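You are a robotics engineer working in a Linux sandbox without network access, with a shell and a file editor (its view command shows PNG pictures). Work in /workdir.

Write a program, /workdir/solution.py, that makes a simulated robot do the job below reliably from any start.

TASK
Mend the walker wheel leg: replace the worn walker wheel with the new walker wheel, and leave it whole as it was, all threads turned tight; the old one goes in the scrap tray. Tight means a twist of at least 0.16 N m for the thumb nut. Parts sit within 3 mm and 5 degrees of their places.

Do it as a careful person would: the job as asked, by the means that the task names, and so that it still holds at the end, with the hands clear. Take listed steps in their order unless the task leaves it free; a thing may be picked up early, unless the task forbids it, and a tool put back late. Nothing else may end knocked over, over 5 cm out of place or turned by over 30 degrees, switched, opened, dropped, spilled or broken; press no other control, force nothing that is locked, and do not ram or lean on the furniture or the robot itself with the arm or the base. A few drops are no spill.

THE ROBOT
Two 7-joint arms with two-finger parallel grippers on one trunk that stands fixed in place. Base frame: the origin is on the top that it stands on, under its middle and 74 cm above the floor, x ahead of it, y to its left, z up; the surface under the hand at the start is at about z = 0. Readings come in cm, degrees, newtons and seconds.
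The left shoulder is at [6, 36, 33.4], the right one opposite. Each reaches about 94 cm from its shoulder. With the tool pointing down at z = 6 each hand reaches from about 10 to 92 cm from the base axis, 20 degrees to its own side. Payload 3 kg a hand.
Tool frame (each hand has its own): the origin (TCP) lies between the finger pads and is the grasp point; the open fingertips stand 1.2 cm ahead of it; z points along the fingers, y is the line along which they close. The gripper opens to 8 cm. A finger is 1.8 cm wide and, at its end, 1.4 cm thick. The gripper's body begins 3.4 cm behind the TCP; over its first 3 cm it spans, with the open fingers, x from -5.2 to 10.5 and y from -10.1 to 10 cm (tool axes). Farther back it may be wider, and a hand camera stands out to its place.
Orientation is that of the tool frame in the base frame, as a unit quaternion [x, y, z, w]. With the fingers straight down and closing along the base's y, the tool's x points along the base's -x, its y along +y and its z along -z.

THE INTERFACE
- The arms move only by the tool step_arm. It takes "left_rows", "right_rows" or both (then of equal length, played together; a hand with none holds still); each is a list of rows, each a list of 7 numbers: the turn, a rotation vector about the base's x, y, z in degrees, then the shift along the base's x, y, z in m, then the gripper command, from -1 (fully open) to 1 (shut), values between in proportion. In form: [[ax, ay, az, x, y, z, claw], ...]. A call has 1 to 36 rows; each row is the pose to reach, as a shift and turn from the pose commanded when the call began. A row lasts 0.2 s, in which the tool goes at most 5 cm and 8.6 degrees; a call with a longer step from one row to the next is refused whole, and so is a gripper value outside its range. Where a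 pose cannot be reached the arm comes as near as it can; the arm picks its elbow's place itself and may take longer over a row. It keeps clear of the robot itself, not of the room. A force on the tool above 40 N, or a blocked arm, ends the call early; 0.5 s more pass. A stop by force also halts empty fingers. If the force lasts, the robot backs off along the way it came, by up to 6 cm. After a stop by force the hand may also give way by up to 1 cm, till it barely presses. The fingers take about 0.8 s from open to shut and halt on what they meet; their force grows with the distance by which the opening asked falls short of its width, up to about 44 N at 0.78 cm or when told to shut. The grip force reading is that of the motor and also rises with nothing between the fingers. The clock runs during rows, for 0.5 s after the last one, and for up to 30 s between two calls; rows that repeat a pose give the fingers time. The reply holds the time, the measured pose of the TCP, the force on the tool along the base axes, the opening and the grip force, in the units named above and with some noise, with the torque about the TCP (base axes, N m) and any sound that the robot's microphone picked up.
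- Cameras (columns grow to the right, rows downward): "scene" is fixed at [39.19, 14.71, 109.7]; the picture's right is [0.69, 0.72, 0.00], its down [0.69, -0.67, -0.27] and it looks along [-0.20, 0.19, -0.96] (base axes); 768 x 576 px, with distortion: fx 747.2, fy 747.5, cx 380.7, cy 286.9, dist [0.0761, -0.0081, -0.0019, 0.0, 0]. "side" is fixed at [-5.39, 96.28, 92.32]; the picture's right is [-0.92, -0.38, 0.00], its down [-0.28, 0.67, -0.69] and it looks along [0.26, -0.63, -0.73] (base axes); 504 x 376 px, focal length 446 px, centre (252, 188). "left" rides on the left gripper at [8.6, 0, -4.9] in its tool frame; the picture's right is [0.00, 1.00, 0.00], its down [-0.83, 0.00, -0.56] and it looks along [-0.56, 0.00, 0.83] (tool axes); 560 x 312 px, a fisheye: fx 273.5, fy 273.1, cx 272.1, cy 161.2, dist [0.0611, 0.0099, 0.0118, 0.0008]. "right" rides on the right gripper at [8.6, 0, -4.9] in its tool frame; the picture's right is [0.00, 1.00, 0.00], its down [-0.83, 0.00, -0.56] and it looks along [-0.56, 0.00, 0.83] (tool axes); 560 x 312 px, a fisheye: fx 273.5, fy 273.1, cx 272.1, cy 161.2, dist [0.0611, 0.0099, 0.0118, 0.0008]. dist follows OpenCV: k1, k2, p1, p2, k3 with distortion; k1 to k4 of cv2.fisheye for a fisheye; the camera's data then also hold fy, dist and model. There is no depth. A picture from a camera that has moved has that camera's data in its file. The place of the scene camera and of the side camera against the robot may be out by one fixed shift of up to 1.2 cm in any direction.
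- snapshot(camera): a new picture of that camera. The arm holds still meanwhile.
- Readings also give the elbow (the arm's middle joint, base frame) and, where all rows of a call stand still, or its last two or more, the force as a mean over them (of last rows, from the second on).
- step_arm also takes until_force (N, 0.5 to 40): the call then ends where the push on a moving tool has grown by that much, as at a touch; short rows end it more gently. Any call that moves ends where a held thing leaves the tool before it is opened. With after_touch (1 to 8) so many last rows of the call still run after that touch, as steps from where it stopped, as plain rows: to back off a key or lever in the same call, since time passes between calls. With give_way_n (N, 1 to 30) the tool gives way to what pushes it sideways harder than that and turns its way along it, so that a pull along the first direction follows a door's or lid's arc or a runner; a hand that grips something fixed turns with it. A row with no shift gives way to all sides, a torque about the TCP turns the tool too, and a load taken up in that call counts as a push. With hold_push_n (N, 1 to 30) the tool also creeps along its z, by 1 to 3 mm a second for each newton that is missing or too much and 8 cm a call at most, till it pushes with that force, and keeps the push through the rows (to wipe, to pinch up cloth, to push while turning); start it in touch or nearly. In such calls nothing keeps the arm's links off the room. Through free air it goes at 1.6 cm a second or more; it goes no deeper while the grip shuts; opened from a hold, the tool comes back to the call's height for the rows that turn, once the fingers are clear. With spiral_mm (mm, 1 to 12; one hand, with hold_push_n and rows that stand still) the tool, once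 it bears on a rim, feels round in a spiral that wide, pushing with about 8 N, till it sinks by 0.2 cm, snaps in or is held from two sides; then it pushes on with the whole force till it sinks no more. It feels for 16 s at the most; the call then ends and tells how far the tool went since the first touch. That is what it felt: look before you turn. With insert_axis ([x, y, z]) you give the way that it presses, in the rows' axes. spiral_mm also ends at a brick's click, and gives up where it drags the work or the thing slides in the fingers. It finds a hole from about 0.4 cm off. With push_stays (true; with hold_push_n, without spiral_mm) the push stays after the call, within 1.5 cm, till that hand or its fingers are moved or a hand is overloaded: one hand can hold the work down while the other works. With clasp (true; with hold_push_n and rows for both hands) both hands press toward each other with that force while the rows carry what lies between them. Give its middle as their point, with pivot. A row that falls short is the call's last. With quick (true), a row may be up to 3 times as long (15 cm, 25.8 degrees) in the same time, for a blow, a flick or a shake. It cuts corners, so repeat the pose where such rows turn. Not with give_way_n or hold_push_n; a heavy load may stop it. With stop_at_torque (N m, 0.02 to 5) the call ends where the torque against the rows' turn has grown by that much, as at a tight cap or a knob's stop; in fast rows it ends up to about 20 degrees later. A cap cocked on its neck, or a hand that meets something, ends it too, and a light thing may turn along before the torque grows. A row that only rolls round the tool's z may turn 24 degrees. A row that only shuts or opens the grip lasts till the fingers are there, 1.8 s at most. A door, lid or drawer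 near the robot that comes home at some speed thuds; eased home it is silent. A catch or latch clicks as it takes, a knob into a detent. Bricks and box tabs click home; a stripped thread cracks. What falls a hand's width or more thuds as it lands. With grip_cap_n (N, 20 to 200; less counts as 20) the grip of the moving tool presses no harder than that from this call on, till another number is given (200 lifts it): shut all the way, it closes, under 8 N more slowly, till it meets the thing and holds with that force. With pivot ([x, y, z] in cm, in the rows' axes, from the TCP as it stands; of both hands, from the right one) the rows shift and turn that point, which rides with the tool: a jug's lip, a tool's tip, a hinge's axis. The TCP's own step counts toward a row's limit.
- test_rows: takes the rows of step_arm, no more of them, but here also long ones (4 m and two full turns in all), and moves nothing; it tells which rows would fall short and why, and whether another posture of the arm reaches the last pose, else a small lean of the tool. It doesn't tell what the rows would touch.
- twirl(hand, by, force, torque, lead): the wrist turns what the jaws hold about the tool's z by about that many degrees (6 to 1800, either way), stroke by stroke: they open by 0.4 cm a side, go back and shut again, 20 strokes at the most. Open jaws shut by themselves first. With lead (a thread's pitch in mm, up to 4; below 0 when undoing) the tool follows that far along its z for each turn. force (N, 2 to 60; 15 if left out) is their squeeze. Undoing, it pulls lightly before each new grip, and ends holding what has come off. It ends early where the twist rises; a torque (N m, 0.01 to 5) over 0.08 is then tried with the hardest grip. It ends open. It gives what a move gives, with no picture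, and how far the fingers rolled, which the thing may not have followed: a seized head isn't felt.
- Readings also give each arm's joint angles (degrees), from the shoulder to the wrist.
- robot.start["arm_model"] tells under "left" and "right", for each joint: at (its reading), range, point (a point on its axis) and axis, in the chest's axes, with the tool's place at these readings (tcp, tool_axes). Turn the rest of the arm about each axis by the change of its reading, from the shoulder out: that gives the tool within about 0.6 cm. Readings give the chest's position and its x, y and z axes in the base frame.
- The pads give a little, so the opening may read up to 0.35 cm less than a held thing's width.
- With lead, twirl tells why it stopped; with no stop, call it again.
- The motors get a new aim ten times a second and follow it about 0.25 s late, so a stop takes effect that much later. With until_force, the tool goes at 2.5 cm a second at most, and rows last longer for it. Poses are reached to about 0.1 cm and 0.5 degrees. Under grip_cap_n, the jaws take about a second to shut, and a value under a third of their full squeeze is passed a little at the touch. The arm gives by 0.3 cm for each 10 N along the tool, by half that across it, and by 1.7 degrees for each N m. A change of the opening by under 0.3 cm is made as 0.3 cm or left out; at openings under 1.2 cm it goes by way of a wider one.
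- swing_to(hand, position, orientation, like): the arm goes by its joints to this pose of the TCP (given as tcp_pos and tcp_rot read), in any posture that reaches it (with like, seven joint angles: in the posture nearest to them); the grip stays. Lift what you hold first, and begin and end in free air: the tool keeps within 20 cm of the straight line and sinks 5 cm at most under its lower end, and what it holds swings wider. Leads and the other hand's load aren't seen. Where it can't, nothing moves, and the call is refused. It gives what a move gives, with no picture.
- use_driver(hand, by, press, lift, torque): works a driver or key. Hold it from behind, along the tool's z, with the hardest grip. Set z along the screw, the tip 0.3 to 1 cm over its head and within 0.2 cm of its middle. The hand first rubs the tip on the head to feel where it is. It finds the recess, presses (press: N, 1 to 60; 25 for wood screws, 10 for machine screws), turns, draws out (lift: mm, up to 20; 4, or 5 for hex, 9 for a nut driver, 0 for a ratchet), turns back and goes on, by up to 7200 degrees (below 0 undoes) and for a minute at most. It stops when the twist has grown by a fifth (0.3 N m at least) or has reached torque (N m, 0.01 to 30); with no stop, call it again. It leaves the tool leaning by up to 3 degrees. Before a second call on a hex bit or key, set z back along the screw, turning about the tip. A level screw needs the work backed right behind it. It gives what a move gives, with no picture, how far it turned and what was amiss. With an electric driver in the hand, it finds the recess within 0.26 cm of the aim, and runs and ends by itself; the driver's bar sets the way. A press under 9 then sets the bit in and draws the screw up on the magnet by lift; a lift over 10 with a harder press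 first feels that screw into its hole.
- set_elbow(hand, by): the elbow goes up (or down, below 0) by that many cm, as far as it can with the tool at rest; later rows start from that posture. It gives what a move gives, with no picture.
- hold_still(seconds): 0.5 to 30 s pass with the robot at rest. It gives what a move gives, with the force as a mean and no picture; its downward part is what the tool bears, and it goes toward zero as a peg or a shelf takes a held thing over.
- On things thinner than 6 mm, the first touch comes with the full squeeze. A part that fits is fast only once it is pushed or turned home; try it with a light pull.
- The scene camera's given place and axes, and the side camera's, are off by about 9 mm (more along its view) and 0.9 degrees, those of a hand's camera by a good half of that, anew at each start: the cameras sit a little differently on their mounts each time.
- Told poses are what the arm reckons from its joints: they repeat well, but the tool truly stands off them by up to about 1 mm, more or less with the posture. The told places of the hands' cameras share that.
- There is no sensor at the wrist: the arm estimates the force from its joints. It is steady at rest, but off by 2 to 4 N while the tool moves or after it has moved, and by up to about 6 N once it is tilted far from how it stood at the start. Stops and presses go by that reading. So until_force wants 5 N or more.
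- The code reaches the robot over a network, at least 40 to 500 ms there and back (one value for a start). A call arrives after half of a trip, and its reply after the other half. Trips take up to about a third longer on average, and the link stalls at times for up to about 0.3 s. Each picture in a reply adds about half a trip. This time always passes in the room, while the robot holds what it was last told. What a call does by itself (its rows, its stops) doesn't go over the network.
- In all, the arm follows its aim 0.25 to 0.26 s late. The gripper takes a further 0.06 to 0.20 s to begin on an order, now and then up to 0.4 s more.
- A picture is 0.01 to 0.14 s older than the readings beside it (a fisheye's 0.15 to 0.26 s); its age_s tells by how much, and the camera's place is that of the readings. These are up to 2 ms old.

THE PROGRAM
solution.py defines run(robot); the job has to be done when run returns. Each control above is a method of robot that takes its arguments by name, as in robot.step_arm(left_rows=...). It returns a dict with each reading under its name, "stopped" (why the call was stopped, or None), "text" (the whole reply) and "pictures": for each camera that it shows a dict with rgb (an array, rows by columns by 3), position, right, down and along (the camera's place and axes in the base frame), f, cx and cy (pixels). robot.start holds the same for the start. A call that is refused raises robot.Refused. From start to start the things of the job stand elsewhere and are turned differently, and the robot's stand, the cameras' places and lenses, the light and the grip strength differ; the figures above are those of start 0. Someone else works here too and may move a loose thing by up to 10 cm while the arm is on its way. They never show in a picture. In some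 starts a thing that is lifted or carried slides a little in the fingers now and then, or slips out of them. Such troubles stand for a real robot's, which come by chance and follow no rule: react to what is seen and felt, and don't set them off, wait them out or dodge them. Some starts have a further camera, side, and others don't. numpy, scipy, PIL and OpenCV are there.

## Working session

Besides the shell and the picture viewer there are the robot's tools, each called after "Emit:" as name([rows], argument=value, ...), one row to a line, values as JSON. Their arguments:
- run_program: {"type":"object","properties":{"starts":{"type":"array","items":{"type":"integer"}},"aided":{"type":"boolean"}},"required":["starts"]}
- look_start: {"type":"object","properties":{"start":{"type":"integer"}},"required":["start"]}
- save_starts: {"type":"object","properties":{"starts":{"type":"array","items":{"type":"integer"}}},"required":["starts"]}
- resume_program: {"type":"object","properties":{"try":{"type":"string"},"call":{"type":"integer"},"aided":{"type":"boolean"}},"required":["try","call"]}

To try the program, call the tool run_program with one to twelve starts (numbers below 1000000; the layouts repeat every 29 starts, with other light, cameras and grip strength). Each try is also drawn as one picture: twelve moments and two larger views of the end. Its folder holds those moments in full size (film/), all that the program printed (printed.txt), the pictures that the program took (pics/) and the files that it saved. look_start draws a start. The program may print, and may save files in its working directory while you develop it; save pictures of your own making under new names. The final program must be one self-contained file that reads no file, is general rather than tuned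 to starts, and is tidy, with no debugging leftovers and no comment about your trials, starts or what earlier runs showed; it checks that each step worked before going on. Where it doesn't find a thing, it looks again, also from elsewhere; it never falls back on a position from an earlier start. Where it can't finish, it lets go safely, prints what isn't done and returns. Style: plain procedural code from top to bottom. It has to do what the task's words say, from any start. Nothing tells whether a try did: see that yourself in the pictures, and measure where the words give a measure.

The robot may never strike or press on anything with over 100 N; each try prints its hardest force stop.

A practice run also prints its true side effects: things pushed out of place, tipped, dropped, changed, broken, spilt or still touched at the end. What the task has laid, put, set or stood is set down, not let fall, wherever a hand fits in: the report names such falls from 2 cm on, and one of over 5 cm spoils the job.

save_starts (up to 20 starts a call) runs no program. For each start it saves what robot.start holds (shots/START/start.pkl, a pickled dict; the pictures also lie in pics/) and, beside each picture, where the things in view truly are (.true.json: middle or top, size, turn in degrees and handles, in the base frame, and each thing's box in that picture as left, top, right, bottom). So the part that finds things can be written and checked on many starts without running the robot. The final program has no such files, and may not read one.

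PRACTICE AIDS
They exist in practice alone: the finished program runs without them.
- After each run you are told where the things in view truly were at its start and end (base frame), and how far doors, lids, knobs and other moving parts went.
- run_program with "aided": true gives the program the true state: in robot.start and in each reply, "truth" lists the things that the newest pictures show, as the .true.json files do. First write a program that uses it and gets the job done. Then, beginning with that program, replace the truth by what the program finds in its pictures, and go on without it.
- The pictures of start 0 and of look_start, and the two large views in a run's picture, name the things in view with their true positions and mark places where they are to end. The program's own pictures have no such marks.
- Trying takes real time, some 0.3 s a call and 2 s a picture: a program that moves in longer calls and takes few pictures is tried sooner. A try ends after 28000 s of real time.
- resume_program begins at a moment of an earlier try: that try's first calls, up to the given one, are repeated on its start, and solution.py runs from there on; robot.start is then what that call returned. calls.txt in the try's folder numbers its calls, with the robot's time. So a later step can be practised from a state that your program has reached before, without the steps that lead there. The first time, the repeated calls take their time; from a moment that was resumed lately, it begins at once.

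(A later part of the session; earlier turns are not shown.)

```bash
cd /workdir && ls && cat build.sh && wc -l p*.py && cat p6_job.py
```

```text
C13.pkl
__pycache__
bak
bak2
bak3
bak4
bak5
build.sh
c1.npy
devlib.py
devload.py
devvis.py
drops
dshow.py
ed.py
lg.sh
m.png
off.py
p0_const.py
p1_core.py
p2_eyes.py
p3_shapes.py
p4_parts.py
p5_plan.py
p6_job.py
pdev.py
pics
probe_base.py
probe_chaos.py
probe_drop.py
probe_flip.py
probe_tilt.py
probe_tq.py
runs
shots
solution.py
start0
t1.py
t10.py
t11.py
t12.py
t13.py
t2.py
t20.py
t21.py
t22.py
t23.py
t24.py
t25.py
t26.py
t27.py
t3.py
t4.py
t5.py
t6.py
t7.py
t8.py
t9.py
tool_list.py
tool_mont.py
v
#!/bin/bash
cd /workdir; cat p1_core.py p0_const.py pdev.py p2_eyes.py p3_shapes.py $(ls p4_*.py 2>/dev/null) p5_plan.py p6_job.py > solution.py; python3 -m py_compile solution.py && (python3 -m pyflakes solution.py 2>/dev/null; wc -l solution.py)
   34 p0_const.py
  174 p1_core.py
  172 p2_eyes.py
   94 p3_shapes.py
  103 p4_parts.py
  200 p5_plan.py
  828 p6_job.py
   12 pdev.py
   33 probe_base.py
   25 probe_chaos.py
   57 probe_drop.py
   15 probe_flip.py
   17 probe_tilt.py
   21 probe_tq.py
 1785 total

# ---------------------------------------------------------------- small moves

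def moved(hand, **changes):
    pose = S.pose[hand].copy()
    for name, value in changes.items():
        pose[{"xy": slice(0, 2), "z": 2, "yaw": 3, "tilt": 4}[name]] = value
    return pose


def glide(hand, goal, pace=2.0):
    if play(hand, line(S.pose[hand], goal, pace) + [goal]) not in (None, "out of reach"):
        raise Trouble(f"the {hand} hand was stopped on its way")


def rise(hand, z, pace=2.0):
    glide(hand, moved(hand, z=max(z, S.pose[hand][2])), pace)


def feel(hand, z, force=5, pace=0.15):
    """Go straight to the height z, or as far as a touch allows; tells whether there was one."""
    for _ in range(5):
        before = tcp(hand)[2]
        if not play(hand, line(S.pose[hand], moved(hand, z=z), pace), until_force=force):
            return False
        if abs(tcp(hand)[2] - before) < 0.12:
            break
    return True


def settle(hand, goal, within=0.04):
    """Go to a pose nearby and work off what the readings say is missing."""
    for _ in range(4):
        S.pose[hand][:3] += 0.8 * (tcp(hand) - S.pose[hand][:3])
        glide(hand, goal, 1.5)
        if np.linalg.norm((tcp(hand) - goal[:3]) * [1, 1, 0.5]) < within:
            break


def let_go(hand, width):
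    if S.held:
        S.place[S.held], S.held = tcp(hand) * [1, 1, 0], None
    play(hand, [S.pose[hand]] * 2, width)


def grip(hand, name, radius):
    """Shut the jaws on a round thing; they open again unless it is between them."""
    opening = S.width[hand]
    stopped = play(hand, [S.pose[hand]] * 2, 0)
    width = reading(hand, "gripper_width")
    log("grip", name, width, tcp(hand))
    if stopped or abs(width - 2 * radius) > 0.35:
        let_go(hand, opening)
        return False
    S.held, S.held_width = name, width
    return True


# ---------------------------------------------------------------- finding the things

def views(hand, target, distance, headings=None, tilts=(34, 20)):
    """Poses from which the hand camera sees the target from that far or a little farther, past a held wheel too."""
    tilts, sides = ([S.pose[hand][4]], (-18, 18)) if S.held in WHEELS else (tilts, [0])
    for sight in distance + np.array([0, 6, 12]):
        options = [[np.r_[target - turn(yaw, tilt).apply(CAMERA + sight * SIGHT + [0, side, 0]), yaw, tilt]]
                   for yaw in (yaws(hand, target, 30) if headings is None else headings) for tilt in tilts for side in sides]
        options = ranked(hand, options, width=8, least=4)
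        if options:
            break
    return options


def search(hand, name, distance, spot, also=()):
    """Look for a thing where it was last, and then all round; spot(pic, middle) gives its place or None."""
    last = np.r_[S.place[name][:2], 0]
    others = [other for other in S.blocks if other not in ("bench", "robot")]
    around = np.vstack([circle(last, 15, 5), circle(last, 32, 8)])
    for middle in [last, last, *also, *around[gaps(np.c_[around, np.zeros(len(around))], others) > 0]]:
        options = [poses for poses in views(hand, middle, distance) if abs(poses[0] - S.pose[hand]).max() > 8]
        try:
            travel(hand, options, width=None if S.held else 8)
        except Trouble:
            continue
        place = spot(look(hand), middle)
        log("search", name, middle, place)
        if place is not None:
            S.place[name] = place
            return note(name)
    raise Trouble(f"the {name} was not found")


def note(name):
    """Mark a loose thing's place as taken."""
    place = S.place[name]
    if name == "tray":
        across, wall = (-TRAY_HALF, TRAY_HALF), (TRAY_HALF - 0.5, TRAY_HALF)
        S.blocks[name] = [block(place, across, across, (-9, TRAY_FLOOR))]
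        S.blocks[name] += [block(place + [0, 0, side], across, wall, (-9, TRAY_TOP)) for side in (0, 90, 180, 270)]
    elif name in WHEELS:
        S.blocks[name] = [post(place, TYRE, place[2] + RIM_TOP + 0.4), post(place, 1.5, place[2] + HUB_TOP)]
    else:
        S.blocks[name] = [post(place, PARTS[name].radius, place[2] + PARTS[name].face)]


def tray_in(pics, middle, half=16):
    fit, place = spot_tray(pics, middle, half)
    log("tray", fit, place)
    return place if fit > 0.35 else None


def find_tray(hand):
    def spot(pic, middle):
        if S.held:
            hidden = np.ones(pic["rgb"].shape[:2], np.float32)
            tyre = np.vstack([circle(tcp(hand) - [0, 0, z], TYRE + 0.5) for z in (1, HUB_GRIP)])
            pic["open"] = cv2.fillConvexPoly(hidden, cv2.convexHull(np.int32(project(pic, tyre))), 0)
        return tray_in([pic], middle)

    search(hand, "tray", 30, spot)


def wheel_in(pic, name, middle, half, levels=(0,), least=0.45):
    """The place of the named wheel's underside in the picture, or None."""
    other = S.place.get(WHEELS[name == WORN])
    score, at = spot_rim(pic, middle, half, RIM_TOP + np.array(levels), 0.2, other)
    log("wheel", name, score, at)
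    return at - [0, 0, RIM_TOP] if score > least else None


def look_from(hand, pose):
    """A picture from a pose that lies above everything on the table."""
    pose = np.array(pose, float)
    if play(hand, arc(hand, S.pose[hand], pose) + [pose]) not in (None, "out of reach"):
        raise Trouble(f"the {hand} arm was stopped on its way")
    return look(hand)


def survey(hand):
    """Find the jig and the leaflet, learn how the camera sits, then find the tray and the new wheel."""
    pics, levels = [], WHEEL_SEAT + RIM_TOP + np.array([-1.5, 0, 1.5])
    score, axle = 0, None
    rise(hand, 32)
    for pose in SURVEY:
        pics.append(look_from(hand, pose))
        score, axle = max((score, axle), spot_rim(pics[-1], np.array([35, 5]), 45, levels, 0.25), key=lambda f: f[0])
        if len(pics) > 1 and score > 0.45:
            break
    else:
        raise Trouble("the worn wheel was not found")
    for yaw in (0, 25, -25):
        pics.append(look_from(hand, [axle[0] + 2, axle[1] - 6, 35, yaw, 8]))
        jig_fit, jig = spot_jig(pics, axle)
        leaflet_fit, leaflet = spot_leaflet(pics, jig)
        log("survey", score, axle, jig_fit, jig, leaflet_fit, leaflet)
        if jig_fit > 0.1 and leaflet_fit > 0.4:
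            break
    else:
        raise Trouble("the jig and its leaflet were not found")
    note_jig(jig)
    note_leaflet(leaflet)
    S.place[WORN] = np.r_[axle[:2], WHEEL_SEAT]
    note(WORN)
    if not (calibrate(hand) or calibrate(hand)):
        raise Trouble("the axle could not be measured")
    S.axle, S.overview = S.place[WORN][:2], pics
    note_jig(np.r_[S.axle, jig[2]])
    wheels = [wheel_in(pic, NEW, S.axle, 45) for pic in pics]
    for name, place in (("tray", tray_in(pics, S.axle, 36)), (NEW, next((at for at in wheels if at is not None), None))):
        S.place[name] = S.axle if place is None else place
        if place is None and name == NEW:
            search(hand, NEW, 40, lambda pic, middle: wheel_in(pic, NEW, middle, 35))
        elif place is None:
            find_tray(hand)
        note(name)
    return True


def calibrate(hand):
    """Look at a wheel from five sides, to learn how the camera sits and where exactly the wheel is."""
    def stands(name, yaw, back, height):
        x, y, z = S.place[name] + [0, 0, RIM_TOP]
        poses = [[*[x, y] - b * heading(yaw), z + h, yaw, tilt]
                 for b, h in ((back, height), (0, 11)) for tilt in (0, 17, 34)]
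        return [option for pose in poses for option in ranked(hand, [[pose]], width=8, least=4)]

    spans = {name: [yaw for yaw in yaws(hand, S.place[name])[4:-4] if stands(name, yaw, 0, 11)]
             for name in WHEELS if name in S.place}
    name, span = max(spans.items(), key=lambda item: len(item[1]))
    if len(span) < 3:
        return False
    if abs(span[-1] - S.pose[hand][3]) < abs(span[0] - S.pose[hand][3]):
        span.reverse()
    pics = []
    for i, (back, height) in zip(np.linspace(0, len(span) - 1, 5), ((0, 11), (5, 9.5), (0, 8.5), (-3, 12), (0, 11))):
        with suppress(Trouble):
            travel(hand, stands(name, span[round(i)], back, height), width=8)
            pics.append(look(hand))
    centre = fit_mount(hand, pics, S.place[name] + [0, 0, RIM_TOP])
    if centre is None:
        return False
    S.place[name] = centre - [0, 0, RIM_TOP]
    S.calibrated.add(hand)
    note(name)
    return True


# ---------------------------------------------------------------- the small parts

def tips_down(tilt):
    """How far the fingertips' lowest corners lie below the TCP."""
    return heading(abs(tilt)) @ [TIP, 0.8]


def table_grips(hand, place, name):
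    """The ways to take a part that stands at place, each as (pose to look from, pose above, pose of the grip)."""
    for lead in (4, 0):
        options = [[[*place[:2] + lead * heading(yaw), 7.5, yaw, 0], [*place[:2], 3.5, yaw, 0], [*place[:2], TIP, yaw, 0]]
                   for yaw in yaws(hand, place, 15)]
        options = ranked(hand, options, [name], 2 * PARTS[name].radius + 1.6)
        if options:
            break
    return options


def free_spots(hand, radius):
    """Bare places on the table: the open ones, near the axle and easy for the hand, first."""
    ticks = np.arange(-34, 35, 2)
    spots = lattice(S.axle[0] + ticks, S.axle[1] + ticks, [0])
    patch = np.vstack([circle([0, 0, 0], (radius + 2.5) * part, 16) for part in (0.25, 0.6, 1)])
    bare = np.max([sample(pic, cv2.blur(colour(pic, "wood"), (3, 3)), project(pic, spots[:, None] + patch))
                   for pic in S.overview], 0).min(1)
    space = gaps(np.c_[spots, np.full(len(spots), radius)])
    reach = np.linalg.norm(spots - S.arm[hand]["point"][0] * [1, 1, 0], axis=1)
    costs = np.linalg.norm(spots[:, :2] - S.axle, axis=1) - 2.5 * np.minimum(space, 6) + (reach - 50) ** 2 / 40
    return [spots[i] for i in np.argsort(costs) if bare[i] > 0.5 and space[i] > 1.5 and 30 < reach[i] < 75]


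def touch_down(hand, lowest, highest):
    """Lower the hand, at last very slowly, to a touch or to the lowest height; tells whether it came below the highest."""
    if not feel(hand, highest + 0.05, pace=0.3):
        feel(hand, lowest, pace=0.07)
    return tcp(hand)[2] < highest


def park(hand, name, tilts=((0, 0),)):
    """Set the held part down on a free place of the table.

    tilts lists, the best first, pairs of a tilt to set it down with and a tilt that its next grip needs room for.
    """
    part = PARTS[name]
    width, spots, taken = 2 * part.radius + 1.6, free_spots(hand, part.radius), []
    leeway = [[*1.5 * heading(angle), 0, 0, 0] for angle in (0, 90, 180, 270)]
    trials = [(7, spot) for spot in spots[:60]] + list(product((5.5, 0), spots[::2]))
    for (tilt, next_tilt), (least, spot) in product(tilts, trials):
        if any(np.linalg.norm(spot - other) < 7 for other in taken):
            continue
        stages = [(7.5, tilt), (tips_down(tilt), tilt), (tips_down(next_tilt), next_tilt)]
        options = [[[*spot[:2], z, yaw, lean] for z, lean in stages] for yaw in yaws(hand, spot, 15)]
        with suppress(Trouble):
            travel(hand, [[*poses, *poses[-1] + leeway] for poses in ranked(hand, options, (), width, least)[:4]])
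            if touch_down(hand, tips_down(tilt) + 0.1, (2.4 if tilt else TIP + part.tips + 0.5) + 0.5 * len(taken)):
                let_go(hand, width)
                log("parked", name, tcp(hand), S.pose[hand][3:], least, next_tilt)
                note(name)
                return rise(hand, 7.5)
            log("park: early touch", tcp(hand))
            taken.append(spot)
            rise(hand, 7.5)
    raise Trouble("there is no free place on the table")


def mask(pic, name, dismissed):
    """Hide the round things that might be taken for the named part."""
    pic["open"] = np.ones(pic["rgb"].shape[:2], np.float32)
    known = [(S.place[other] + [0, 0, HUB_TOP], 1.6) for other in WHEELS if other in S.blocks]
    known += [(S.place[other] + [0, 0, waist(part)], part.radius + 0.2)
              for other, part in PARTS.items() if other != name and other in S.blocks]
    known += [(np.r_[S.axle, z], 1.5) for z in (11, 12.5, 14)] + [(place, 1) for place in dismissed]
    for place, radius in known:
        cv2.fillConvexPoly(pic["open"], np.int32(project(pic, circle(place, radius, 16))), 0)


def find_part(hand, name):
    """Look for a part, and then at it from three sides. Returns its middle and its axis."""
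    part, dismissed, poses = PARTS[name], [], []
    S.blocks.pop(name, None)

    def spot(pic, middle):
        for _ in range(2):
            mask(pic, name, dismissed)
            score, guess = spot_part(pic, part, middle, 7 if middle[2] else 15, lying=name != "washer")
            log("part", name, score, guess)
            if score < 0.35:
                break
            pics = [pic]
            for side in (-100, 0, 100):
                with suppress(Trouble):
                    travel(hand, views(hand, guess, 15, easy_yaw(hand, guess) + side + np.array([-25, 0, 25]), (0, 15)))
                    pics.append(look(hand))
            score, *pose = fit_pose(pics, part, guess)
            log("pose", name, score, *pose, len(pics)); keep(name, pics, guess)
            if score > 0.45 and len(pics) > 1:
                poses.append(pose)
                return pose[0] - [0, 0, waist(part)]
            dismissed.append(guess)
        return None

    search(hand, name, 22, spot, [np.r_[S.axle, WHEEL_SEAT + RIM_TOP]])
    middle, axis = poses[0]
    return middle, axis if part.sided or axis[2] > 0 else -axis


def turnings(axis, yaw, tilt):
    """For a grip at this yaw and tilt, the best first: a lean that the part can be left at, and a tilt that does it."""
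    lean = np.degrees(np.arctan2(axis[:2] @ heading(yaw), axis[2]))
    found = []
    for goal, miss in product((-180, -90, 0, 90, 180), (0, -6, 6, -12, 12, -20, 20, -28, 28)):
        if TABLE_TILTS[0] <= tilt + goal + miss - lean <= TABLE_TILTS[-1] and (abs(miss) < 15 or not goal):
< truncated lines 398-505 >
... PARTS[name]
    travel(hand, [[over_axle(hand, 19)]], 2 * part.radius + 1.6)
    settle(hand, over_axle(hand, 16.6), 0.06)
    feel(hand, (S.nut if name == "thumb nut" else part.seat) + part.tips + TIP, 8, 0.5)
    if grip(hand, name, part.radius):
        return True
    rise(hand, 19)
    return False


def roll(hand, yaw):
    count = int(abs(yaw - S.pose[hand][3]) / 23) + 1
    return play(hand, [moved(hand, yaw=y) for y in np.linspace(S.pose[hand][3], yaw, count + 1)[1:]])


def stroke(hand, way):
    """Take the nut anew and turn it by one stroke: way is 1 to undo it, -1 to do it up."""
    part, middle = PARTS["thumb nut"], easy_yaw(hand, S.axle)
    if S.held:
        let_go(hand, 2 * part.radius + 1)
    roll(hand, middle - way * STROKE / 2)
    settle(hand, moved(hand, xy=S.axle, z=S.nut + part.tips + TIP), 0.08)
    if not grip(hand, "thumb nut", part.radius):
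        raise Trouble("the thumb nut is not between the fingers")
    glide(hand, moved(hand, z=S.pose[hand][2] + way * PITCH))
    roll(hand, middle + way * STROKE / 2)
    S.nut = min(S.nut + way * PITCH * STROKE / 360, THREAD_TOP)


def nut_lifts(hand):
    before = tcp(hand)[2]
    play(hand, line(S.pose[hand], moved(hand, z=before + 0.5), 0.1), until_force=11)
    log("pull", tcp(hand)[2] - before)
    return tcp(hand)[2] > before + 0.35


def unscrew(hand):
    for _ in range(14):
        stroke(hand, 1)
        if S.nut > THREAD_TOP - PITCH and nut_lifts(hand):
            S.nut = THREAD_TOP
            return
    raise Trouble("the thumb nut does not come off")


def start_thread(hand):
    for _ in range(4):
        stroke(hand, -1)
        stroke(hand, -1)
        if not nut_lifts(hand):
            return
        S.nut = THREAD_TOP
        feel(hand, THREAD_TOP + PARTS["thumb nut"].tips + TIP - 0.2, 6)
    raise Trouble("the thumb nut does not take its thread")


def screw_tight(hand):
    """Run the nut down its thread, and twist it until it has twice withstood the whole torque."""
    part = PARTS["thumb nut"]
    if S.nut > THREAD_TOP - PITCH:
        start_thread(hand)
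    while S.nut > part.seat + 1.3 * PITCH:
        stroke(hand, -1)
    let_go(hand, 2 * part.radius + 1)
    roll(hand, easy_yaw(hand, S.axle))
    tight = 0
    for _ in range(8):
        settle(hand, moved(hand, xy=S.axle, z=part.seat + part.tips + TIP + 0.1), 0.08)
        S.reply = S.robot.twirl(hand=hand, by=540, force=20, torque=TORQUE, lead=10 * PITCH)
        adopt(hand)
        S.width[hand] = float(reading(hand, "gripper_width"))
        log("twirl", S.reply["text"].split("\n")[-3:], S.reply["stopped"], S.reply.get("fingers rolled"))
        tight = tight + 1 if "rose to the torque" in (S.reply["stopped"] or "") else 0
        if tight == 2:
            return
    raise Trouble("the thumb nut does not come tight")


def take_off(hand, name):
    """Take a small part off the axle and lay it on the table."""
    if by_axle(name) and grip_on_axle(hand, name):
        if name == "thumb nut":
            unscrew(hand)
        rise(hand, AXLE_TOP + TIP + 1.2, 0.5)
        park(hand, name)
        S.ready.add(name)
        return True
    if name not in S.place:
        raise Trouble(f"the {name} is not between the fingers")
    try:
        return secure(hand, name)
    except Trouble:
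        stand_down(hand)     # it may come to light under the worn wheel
        return True


def gather(hand):
    return all(name in S.blocks or secure(hand, name) for name in PARTS)


def thread_on(hand, name, grasp):
    """Lower the held part over the axle; tells whether it went down to its seat."""
    part = PARTS[name]
    top = AXLE_TOP + grasp.below
    travel(hand, [[over_axle(hand, top + 3)]])
    glide(hand, moved(hand, z=top + 1.2))
    offset, yaw = held_offset(hand, part, grasp), S.pose[hand][3]
    if np.linalg.norm(offset) > 0.3:
        S.doubts += 1
        if S.doubts % 3:
            return False
        offset = np.zeros(2)
    settle(hand, over_axle(hand, top + 0.15, grasp.ahead * heading(yaw) + 0.6 * offset[1] * heading(yaw + 90)))
    start = S.pose[hand]
    play(hand, [start + [*0.08 * np.sin(np.pi * t) * heading(900 * t), -0.4 * t, 0, 0] for t in np.linspace(0, 1, 21)[1:]])
    log("helix", (tcp(hand) - start[:3]) * 10, reading(hand, "contact_force"))
    seat = THREAD_TOP if name == "thumb nut" else part.seat
    feel(hand, seat + grasp.below - 0.3, 6, 0.25)
    height = tcp(hand)[2] - grasp.below
    log("down", name, height)
    if height < (AXLE_TOP - 0.25 if name == "axle cap" else seat + 0.3):
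        return True
    rise(hand, top + 1.2, 0.5)
    return False


def press_home(hand):
    """Push the held cap down on the axle, and see that it sits there."""
    part = PARTS["axle cap"]
    play(hand, line(S.pose[hand], moved(hand, z=part.seat + part.tips + TIP - 1.2), 0.1), until_force=30)
    glide(hand, moved(hand, z=tcp(hand)[2]))
    let_go(hand, 2 * part.radius + 1.2)
    rise(hand, 18)
    v, agree = fit_part(look(hand), part, np.r_[S.axle, part.seat], [0.05, 0.05, 0.3, 0, 0], (6, 4, 3, 2))
    log("cap", v, agree)
    return agree > 0.4 and v[2] < part.seat + 0.25


def put_on(hand, name):
    """Take a small part from the table and put it back on the axle."""
    if not (by_axle(name) and grip_on_axle(hand, name)):
        grasp = pick_part(hand, name) if name in S.ready or make_ready(hand, name) else None
        if grasp is None:
            return False
        if not thread_on(hand, name, grasp):
            park(hand, name)
            return False
    S.doubts = 0
    if name == "axle cap":
        return press_home(hand)
    if name == "thumb nut":
        screw_tight(hand)
    let_go(hand, 2 * PARTS[name].radius + 1.2)
    rise(hand, 18)
    return True


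# ---------------------------------------------------------------- the wheels

def wheel_stands(hand, place, lift, skip, aheads=(0,)):
    """The ways to hold a wheel whose underside is at place, each as (high pose, pose above, pose of the grip).

    Close to the robot's own body, the high pose has to lie some way ahead.
    """
    found = []
    for tilt in [S.pose[hand][4]] if S.held else WHEEL_TILTS:
        grips = [np.array([*place[:2], place[2] + HUB_GRIP, yaw, tilt]) for yaw in yaws(hand, place)]
        options = [pose + [[ahead, 0, lift, 0, 0], [0, 0, 3, 0, 0], [0] * 5] for pose in grips for ahead in aheads]
        found += ranked(hand, options, skip)[:20]
    return found


def is_threaded(name):
    return by_axle(name) and S.place[name][2] > WHEEL_SEAT - 1


def wheel_grips(hand, name):
    """The ways to take the wheel where it is, and the things that they may touch."""
    skip, aheads = ([name, "axle"], [0]) if is_threaded(name) else ([name], [0, 8])
    return wheel_stands(hand, S.place[name], 9, skip, aheads), skip


def hands_for(name):
    """The hands that have room to take this wheel, the better one first."""
    worth = {}
    for hand in HANDS:
        options, skip = wheel_grips(hand, name)
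        if options:
            gap, margin = room(hand, options[0], skip)
            worth[hand] = min(gap, 2.5) + min(margin, 15) / 10 + 0.4 * (hand in S.calibrated) + 0.1 * (hand == S.hand)
    return sorted(worth, key=worth.get, reverse=True)


def pick_wheel(name):
    """Take a wheel by its hub and lift it clear; tells whether that worked."""
    for hand in hands_for(name):
        use(hand)
        if hand in S.calibrated or calibrate(hand) or calibrate(hand):
            with suppress(Trouble):
                high, above, low = travel(hand, wheel_grips(hand, name)[0], 5)
                break
    else:
        raise Trouble(f"the {name} lies out of reach")
    if is_threaded(name):
        above = high
    glide(hand, above)
    pic = look(hand)
    at = wheel_in(pic, name, S.place[name], 3, [S.place[name][2]], 0.25)
    v = None if at is None else fit_wheel(pic, at + [0, 0, RIM_TOP], [1, 1, 1, 5, 5])
    log("fit", name, v, hand, high, low)
    del S.blocks[name]
    if v is not None:
        S.place[name] = v[:3] - [0, 0, RIM_TOP]
        note(name)
        aim = np.r_[v[:2], low[2:]]
        if np.linalg.norm(S.place[name] + [0, 0, HUB_GRIP] - low[:3]) < 0.7 and not objection(hand, [aim]):
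            settle(hand, moved(hand, xy=v[:2], z=min(above[2] - 0.5, low[2] + 6)), 0.06)
            feel(hand, low[2], 8, 0.4)
            if tcp(hand)[2] < low[2] + 0.4 and grip(hand, name, 1.5):
                del S.blocks[name]
            rise(hand, above[2], 1)
    glide(hand, high)
    return S.held == name


def find_wheel(hand, name):
    """Look for a wheel, unless its place is known."""
    if name not in S.blocks:
        search(hand, name, 32, lambda pic, middle: wheel_in(pic, name, middle, 22, [0, 1.8, WHEEL_SEAT]))


def held_wheel(hand):
    """The held wheel's underside from the TCP, and its lean."""
    pic = look(hand)
    guess = tcp(hand) + [0, 0, RIM_TOP - HUB_GRIP]
    score, at = spot_rim(pic, guess, 1.5, guess[2] + np.arange(-1.5, 1, 0.4), 0.1)
    v = fit_wheel(pic, at if score > 0.3 else guess, [1, 1, 1, 10, 10])
    log("held wheel", score, None if v is None else v - [*guess, 0, 0])
    return (None, None) if v is None else (posed(np.array([0, 0, -RIM_TOP]), v) - tcp(hand), v[3:])


def lay_wheel(hand, place, skip, rim=0.0):
    """Lower the held wheel to place and let go of it there, unless it meets something on the way."""
    high, _, low = travel(hand, wheel_stands(hand, place, 8.5, skip))
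    offset, _ = held_wheel(hand)
    offset = np.array([0, 0, -HUB_GRIP]) if offset is None else offset
    glide(hand, moved(hand, xy=place[:2] - offset[:2], z=place[2] + max(rim, 1.5) + 1 - offset[2]))
    feel(hand, place[2] - offset[2] - 0.6, 6, 0.25)
    down = tcp(hand)[2] + offset[2] < place[2] + 1.6
    log("laid", tcp(hand) + offset, place)
    if down:
        name = S.held
        let_go(hand, 5)
        S.place[name] = np.array(place, float)
        note(name)
    rise(hand, high[2])
    return down


def in_tray(hand):
    pic = look(hand)
    at = wheel_in(pic, WORN, S.place[WORN], 8, [TRAY_FLOOR])
    fit, tray = spot_tray([pic], S.place["tray"], 8)
    log("in tray", at, fit, tray)
    return at is not None and np.linalg.norm(at[:2] - tray[:2]) < 3.2


def lay_aside(hand):
    """Set the held wheel down on a free place of the table."""
    for spot in free_spots(hand, TYRE)[:40:4]:
        with suppress(Trouble):
            if lay_wheel(hand, spot, []):
                return
    raise Trouble("there is no free place on the table")


def scrap_worn_wheel(hand):
    find_tray(hand)
    if not S.held:
        find_wheel(hand, WORN)
        if np.linalg.norm(S.place[WORN][:2] - S.place["tray"][:2]) < 3.2 and in_tray(hand):
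            return True
        if not pick_wheel(WORN):
            return False
    return lay_wheel(S.hand, np.r_[S.place["tray"][:2], TRAY_FLOOR], ["tray"], TRAY_TOP) and in_tray(S.hand)


def slide_on(hand):
    """Lower the held wheel over the axle; tells whether it went down to its seat."""
    seat = np.r_[S.axle, WHEEL_SEAT]
    high, _, low = travel(hand, wheel_stands(hand, seat, 9.3, ["axle"]))
    for _ in range(3):
        offset, lean = held_wheel(hand)
        if offset is None:
            return False
        nod = lean @ heading(S.pose[hand][3] + 90)
        if abs(nod) < 1.2:
            break
        if not WHEEL_TILTS[0] - 5 < S.pose[hand][4] - nod < WHEEL_TILTS[1] + 5:
            return False
        glide(hand, moved(hand, tilt=S.pose[hand][4] - nod))
    top = AXLE_TOP - offset[2]
    settle(hand, moved(hand, xy=S.axle - offset[:2], z=top + 0.3), 0.05)
    start = tcp(hand)
    if feel(hand, top - 1.5):
        log("caught", tcp(hand) - start)
        play(hand, [S.pose[hand]] * 3, hold_push_n=6, spiral_mm=4, insert_axis=[0, 0, -1])
        adopt(hand)
        log("spiral", tcp(hand) - start, S.reply["text"][-200:])
    if tcp(hand)[2] < top - 0.6:
        feel(hand, WHEEL_SEAT - offset[2] - 0.5, 9, 0.4)
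    log("seat", tcp(hand) + offset)
    if tcp(hand)[2] + offset[2] < WHEEL_SEAT + 1:
        let_go(hand, 5)
    rise(hand, high[2], 1)
    return not S.held


def is_mounted(hand):
    seat = np.r_[S.axle, WHEEL_SEAT]
    v = fit_wheel(look(hand), seat + [0, 0, RIM_TOP], [1, 1, 1, 5, 5])
    log("mounted", v)
    if v is None or np.linalg.norm(v[:3] - seat - [0, 0, RIM_TOP]) > 0.5:
        return False
    S.place[NEW] = seat
    note(NEW)
    return True


def mount_new_wheel(hand):
    find_wheel(hand, NEW)
    if is_threaded(NEW) and is_mounted(hand):
        return True
    if not pick_wheel(NEW):
        return False
    if slide_on(S.hand):
        return is_mounted(S.hand)
    lay_aside(S.hand)
    return False


# ---------------------------------------------------------------- the job

def stand_down(hand):
    """Set down whatever is held, and lift the hand clear."""
    with suppress(Trouble, Slipped):
        beside, over = np.linalg.norm(tcp(hand)[:2] - S.axle) > 2, tcp(hand)[2] - AXLE_TOP
        if S.held in WHEELS and (beside or over > HUB_GRIP):
            lay_aside(hand)
        elif S.held in PARTS and (beside or over > TIP + 0.3):
            park(hand, S.held, [(round(S.pose[hand][4]), 0)])
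    with suppress(Trouble, Slipped):
        if S.held:
            feel(hand, TIP, pace=0.3)
    if not S.width[hand]:
        let_go(hand, reading(hand, "gripper_width") + 1.6)
    with suppress(Trouble):
        rise(hand, 19)


def back_off():
    """Draw both hands straight back from whatever stands at the wall."""
    for hand in HANDS:
        play(hand, line(S.pose[hand], np.r_[min(S.pose[hand][0], 46), S.pose[hand][1:]]))


def carry_out(step, *arguments):
    """Try a step, each time from a safe state, until it tells that it has worked."""
    troubles = 0
    for _ in range(20):
        try:
            use(S.hand if S.held else "right")
            if step(S.hand, *arguments):
                return
        except Slipped:
            stand_down(S.hand)
        except (Trouble, S.robot.Refused) as trouble:
            log("TROUBLE", trouble)
            troubles += 1
            if troubles == 3:
                raise
            stand_down(S.hand)
    raise Trouble("many tries have failed")


def run(robot):
    begin(robot)
    note_robot()
    steps = [("find the things", survey)]
    steps += [(f"take the {name} off", take_off, name) for name in PARTS]
    steps += [("put the worn wheel in the tray", scrap_worn_wheel), ("gather the small parts", gather),
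              ("put the new wheel on", mount_new_wheel)]
    steps += [(f"put the {name} on", put_on, name) for name in reversed(PARTS)]
    try:
        back_off()
        while steps:
            carry_out(*steps[0][1:])
            steps.pop(0)
    except (Trouble, robot.Refused) as trouble:
        print(f"Stopped: {trouble}. Not done:", ", ".join(step[0] for step in steps))
    stand_down(S.hand)
    if not steps:
        print("Done.")
```

```bash
cd /workdir && sed -n 280,410p p6_job.py
```

```text
        cv2.fillConvexPoly(pic["open"], np.int32(project(pic, circle(place, radius, 16))), 0)


def find_part(hand, name):
    """Look for a part, and then at it from three sides. Returns its middle and its axis."""
    part, dismissed, poses = PARTS[name], [], []
    S.blocks.pop(name, None)

    def spot(pic, middle):
        for _ in range(2):
            mask(pic, name, dismissed)
            score, guess = spot_part(pic, part, middle, 7 if middle[2] else 15, lying=name != "washer")
            log("part", name, score, guess)
            if score < 0.35:
                break
            pics = [pic]
            for side in (-100, 0, 100):
                with suppress(Trouble):
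                    travel(hand, views(hand, guess, 15, easy_yaw(hand, guess) + side + np.array([-25, 0, 25]), (0, 15)))
                    pics.append(look(hand))
            score, *pose = fit_pose(pics, part, guess)
            log("pose", name, score, *pose, len(pics)); keep(name, pics, guess)
            if score > 0.45 and len(pics) > 1:
                poses.append(pose)
                return pose[0] - [0, 0, waist(part)]
            dismissed.append(guess)
        return None

    search(hand, name, 22, spot, [np.r_[S.axle, WHEEL_SEAT + RIM_TOP]])
    middle, axis = poses[0]
    return middle, axis if part.sided or axis[2] > 0 else -axis


def turnings(axis, yaw, tilt):
    """For a grip at this yaw and tilt, the best first: a lean that the part can be left at, and a tilt that does it."""
    lean = np.degrees(np.arctan2(axis[:2] @ heading(yaw), axis[2]))
    found = []
    for goal, miss in product((-180, -90, 0, 90, 180), (0, -6, 6, -12, 12, -20, 20, -28, 28)):
        if TABLE_TILTS[0] <= tilt + goal + miss - lean <= TABLE_TILTS[-1] and (abs(miss) < 15 or not goal):
            found.append((abs(goal) + abs(miss), goal, tilt + goal + miss - lean))
    return [entry[1:] for entry in sorted(found)] or [(180, tilt)]


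def fetch(hand, name, middle, axis):
    """Take a part however it lies, and set it down in the open, turned as far toward upright as the hand can."""
    part = PARTS[name]
    width, toward = 2 * part.radius + 1.2, np.degrees(np.arctan2(axis[1], axis[0]))
    floor = max(middle[2] - abs(axis[2]) * (part.face - part.foot) / 2 - np.hypot(*axis[:2]) * part.radius, 0)
    headings = [*yaws(hand, middle, 15), *wrap(toward + np.array([0, 180]), easy_yaw(hand, middle))]
    choices = []
    del S.blocks[name]
    for yaw, tilt, aside, short in product(headings, TABLE_TILTS, (0, -0.4, 0.4), (0, 0.7, 1.4)):
        askew = abs(axis[:2] @ heading(yaw + 90))
        if askew < 0.3:
            z = max(middle[2] + 0.4, floor + tips_down(tilt) + min(part.tips, 0.15)) + short
            poses = np.array([[*middle[:2] + aside * heading(yaw), z + up, yaw, tilt] for up in (5, 0)])
            if hand_gap(poses[1:], (), width) > LEAST_GAP:
                worth = merit(hand, poses, width=width)
                cost = abs(turnings(axis, yaw, tilt)[0][0]) / 20 + 6 * short + 4 * abs(aside) + 8 * askew + abs(tilt) / 40
                choices += [(cost - worth / 2 + S.chance.uniform(0, 1), poses, short)] if worth else []
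    choices.sort(key=lambda choice: choice[0])
    taken = travel(hand, [poses for _, poses, _ in choices], width=width)
    low = taken[1] - [0, 0, next(short for _, poses, short in choices if poses is taken), 0, 0]
    settle(hand, low + [0, 0, 2.5, 0, 0], 0.08)
    if not feel(hand, low[2] + 0.5, pace=0.2):
        feel(hand, low[2], pace=0.07)
    log("fetch", name, low, taken[1][2] - low[2], tcp(hand))
    held = grip(hand, name, part.radius)
    rise(hand, taken[0][2], 1)
    if held:
        tilts = []
        for goal, group in groupby(turnings(axis, *low[3:]), key=lambda way: way[0]):
            nexts = (TABLE_TILTS[-(goal > 0)], TABLE_TILTS[-2 if goal > 0 else 1], 0) if goal else [0]
            tilts += [pair[::-1] for pair in product(nexts, [tilt for _, tilt in group][::2])]
        park(hand, name, tilts)


def secure(hand, name):
    """Find a part that has fallen, and see that it lies on the table, out of the wheels' way."""
    middle, axis = find_part(hand, name)
    if S.place[name][2] > 0.25 and abs(axis[2]) > 0.5 or middle[2] > 1.75 or np.linalg.norm(middle[:2] - S.axle) < 10:
        fetch(hand, name, middle, axis)
    return name in S.blocks


def make_ready(hand, name):
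    """Find a part; tells whether it stands ready on the table, and brings it a step nearer to that if not."""
    middle, axis = find_part(hand, name)
    if axis[2] > 0.97 and S.place[name][2] < 0.25 and table_grips(hand, middle, name):
        return True
    fetch(hand, name, middle, axis)
    return False


def pick_part(hand, name):
    """Take a part that stands on the table. Returns how it sits in the fingers, or None."""
    part = PARTS[name]
    S.ready.discard(name)
    try:
        _, above, low = travel(hand, table_grips(hand, S.place[name], name), width=2 * part.radius + 1.6)
    except Trouble:
        return fetch(hand, name, *find_part(hand, name))
    del S.blocks[name]
    pic = look(hand)
    score, at = spot_part(pic, part, S.place[name] * [1, 1, 0], 2)
    log("part", name, score, at)
    if score < 0.55:
        return None
    v, agree = fit_part(pic, part, at * [1, 1, 0], [1, 1, 0, 0, 0])
    shift, S.place[name] = np.linalg.norm(v[:2] - low[:2]), v[:3]
    log("fit", name, v, agree, shift, low)
    if shift > 1:
        return None
    glide(hand, np.r_[v[:2], above[2:]])
    height, grasp = TIP + part.tips, None
    settle(hand, np.r_[v[:2], height + 0.6, low[3:]])
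    if touch_down(hand, height, height + 0.4):
        glide(hand, moved(hand, xy=v[:2], z=height if part.tips > 0 else tcp(hand)[2] - 0.03))
        seen, agree = fit_part(look(hand), part, v[:3], [0.015, 0.015, 0.2, 0, 0], (5, 3, 2))
        grasp = SimpleNamespace(ahead=(v[:2] - tcp(hand)[:2]) @ heading(low[3]), below=tcp(hand)[2],
                                seen_below=tcp(hand)[2] - (seen[2] if agree > 0.3 else v[2]))
        log("ref", name, tcp(hand)[2], seen[:3] - v[:3], agree, np.array(list(vars(grasp).values())))
        grip(hand, name, part.radius)
    rise(hand, low[2] + 6)
    return grasp if S.held else None


def held_offset(hand, part, grasp):
    """How far, ahead and to the left, the held part looks to be off the place in the fingers that it was taken at."""
    yaw = S.pose[hand][3]
    expected = tcp(hand) + [*grasp.ahead * heading(yaw), -grasp.seen_below]
```

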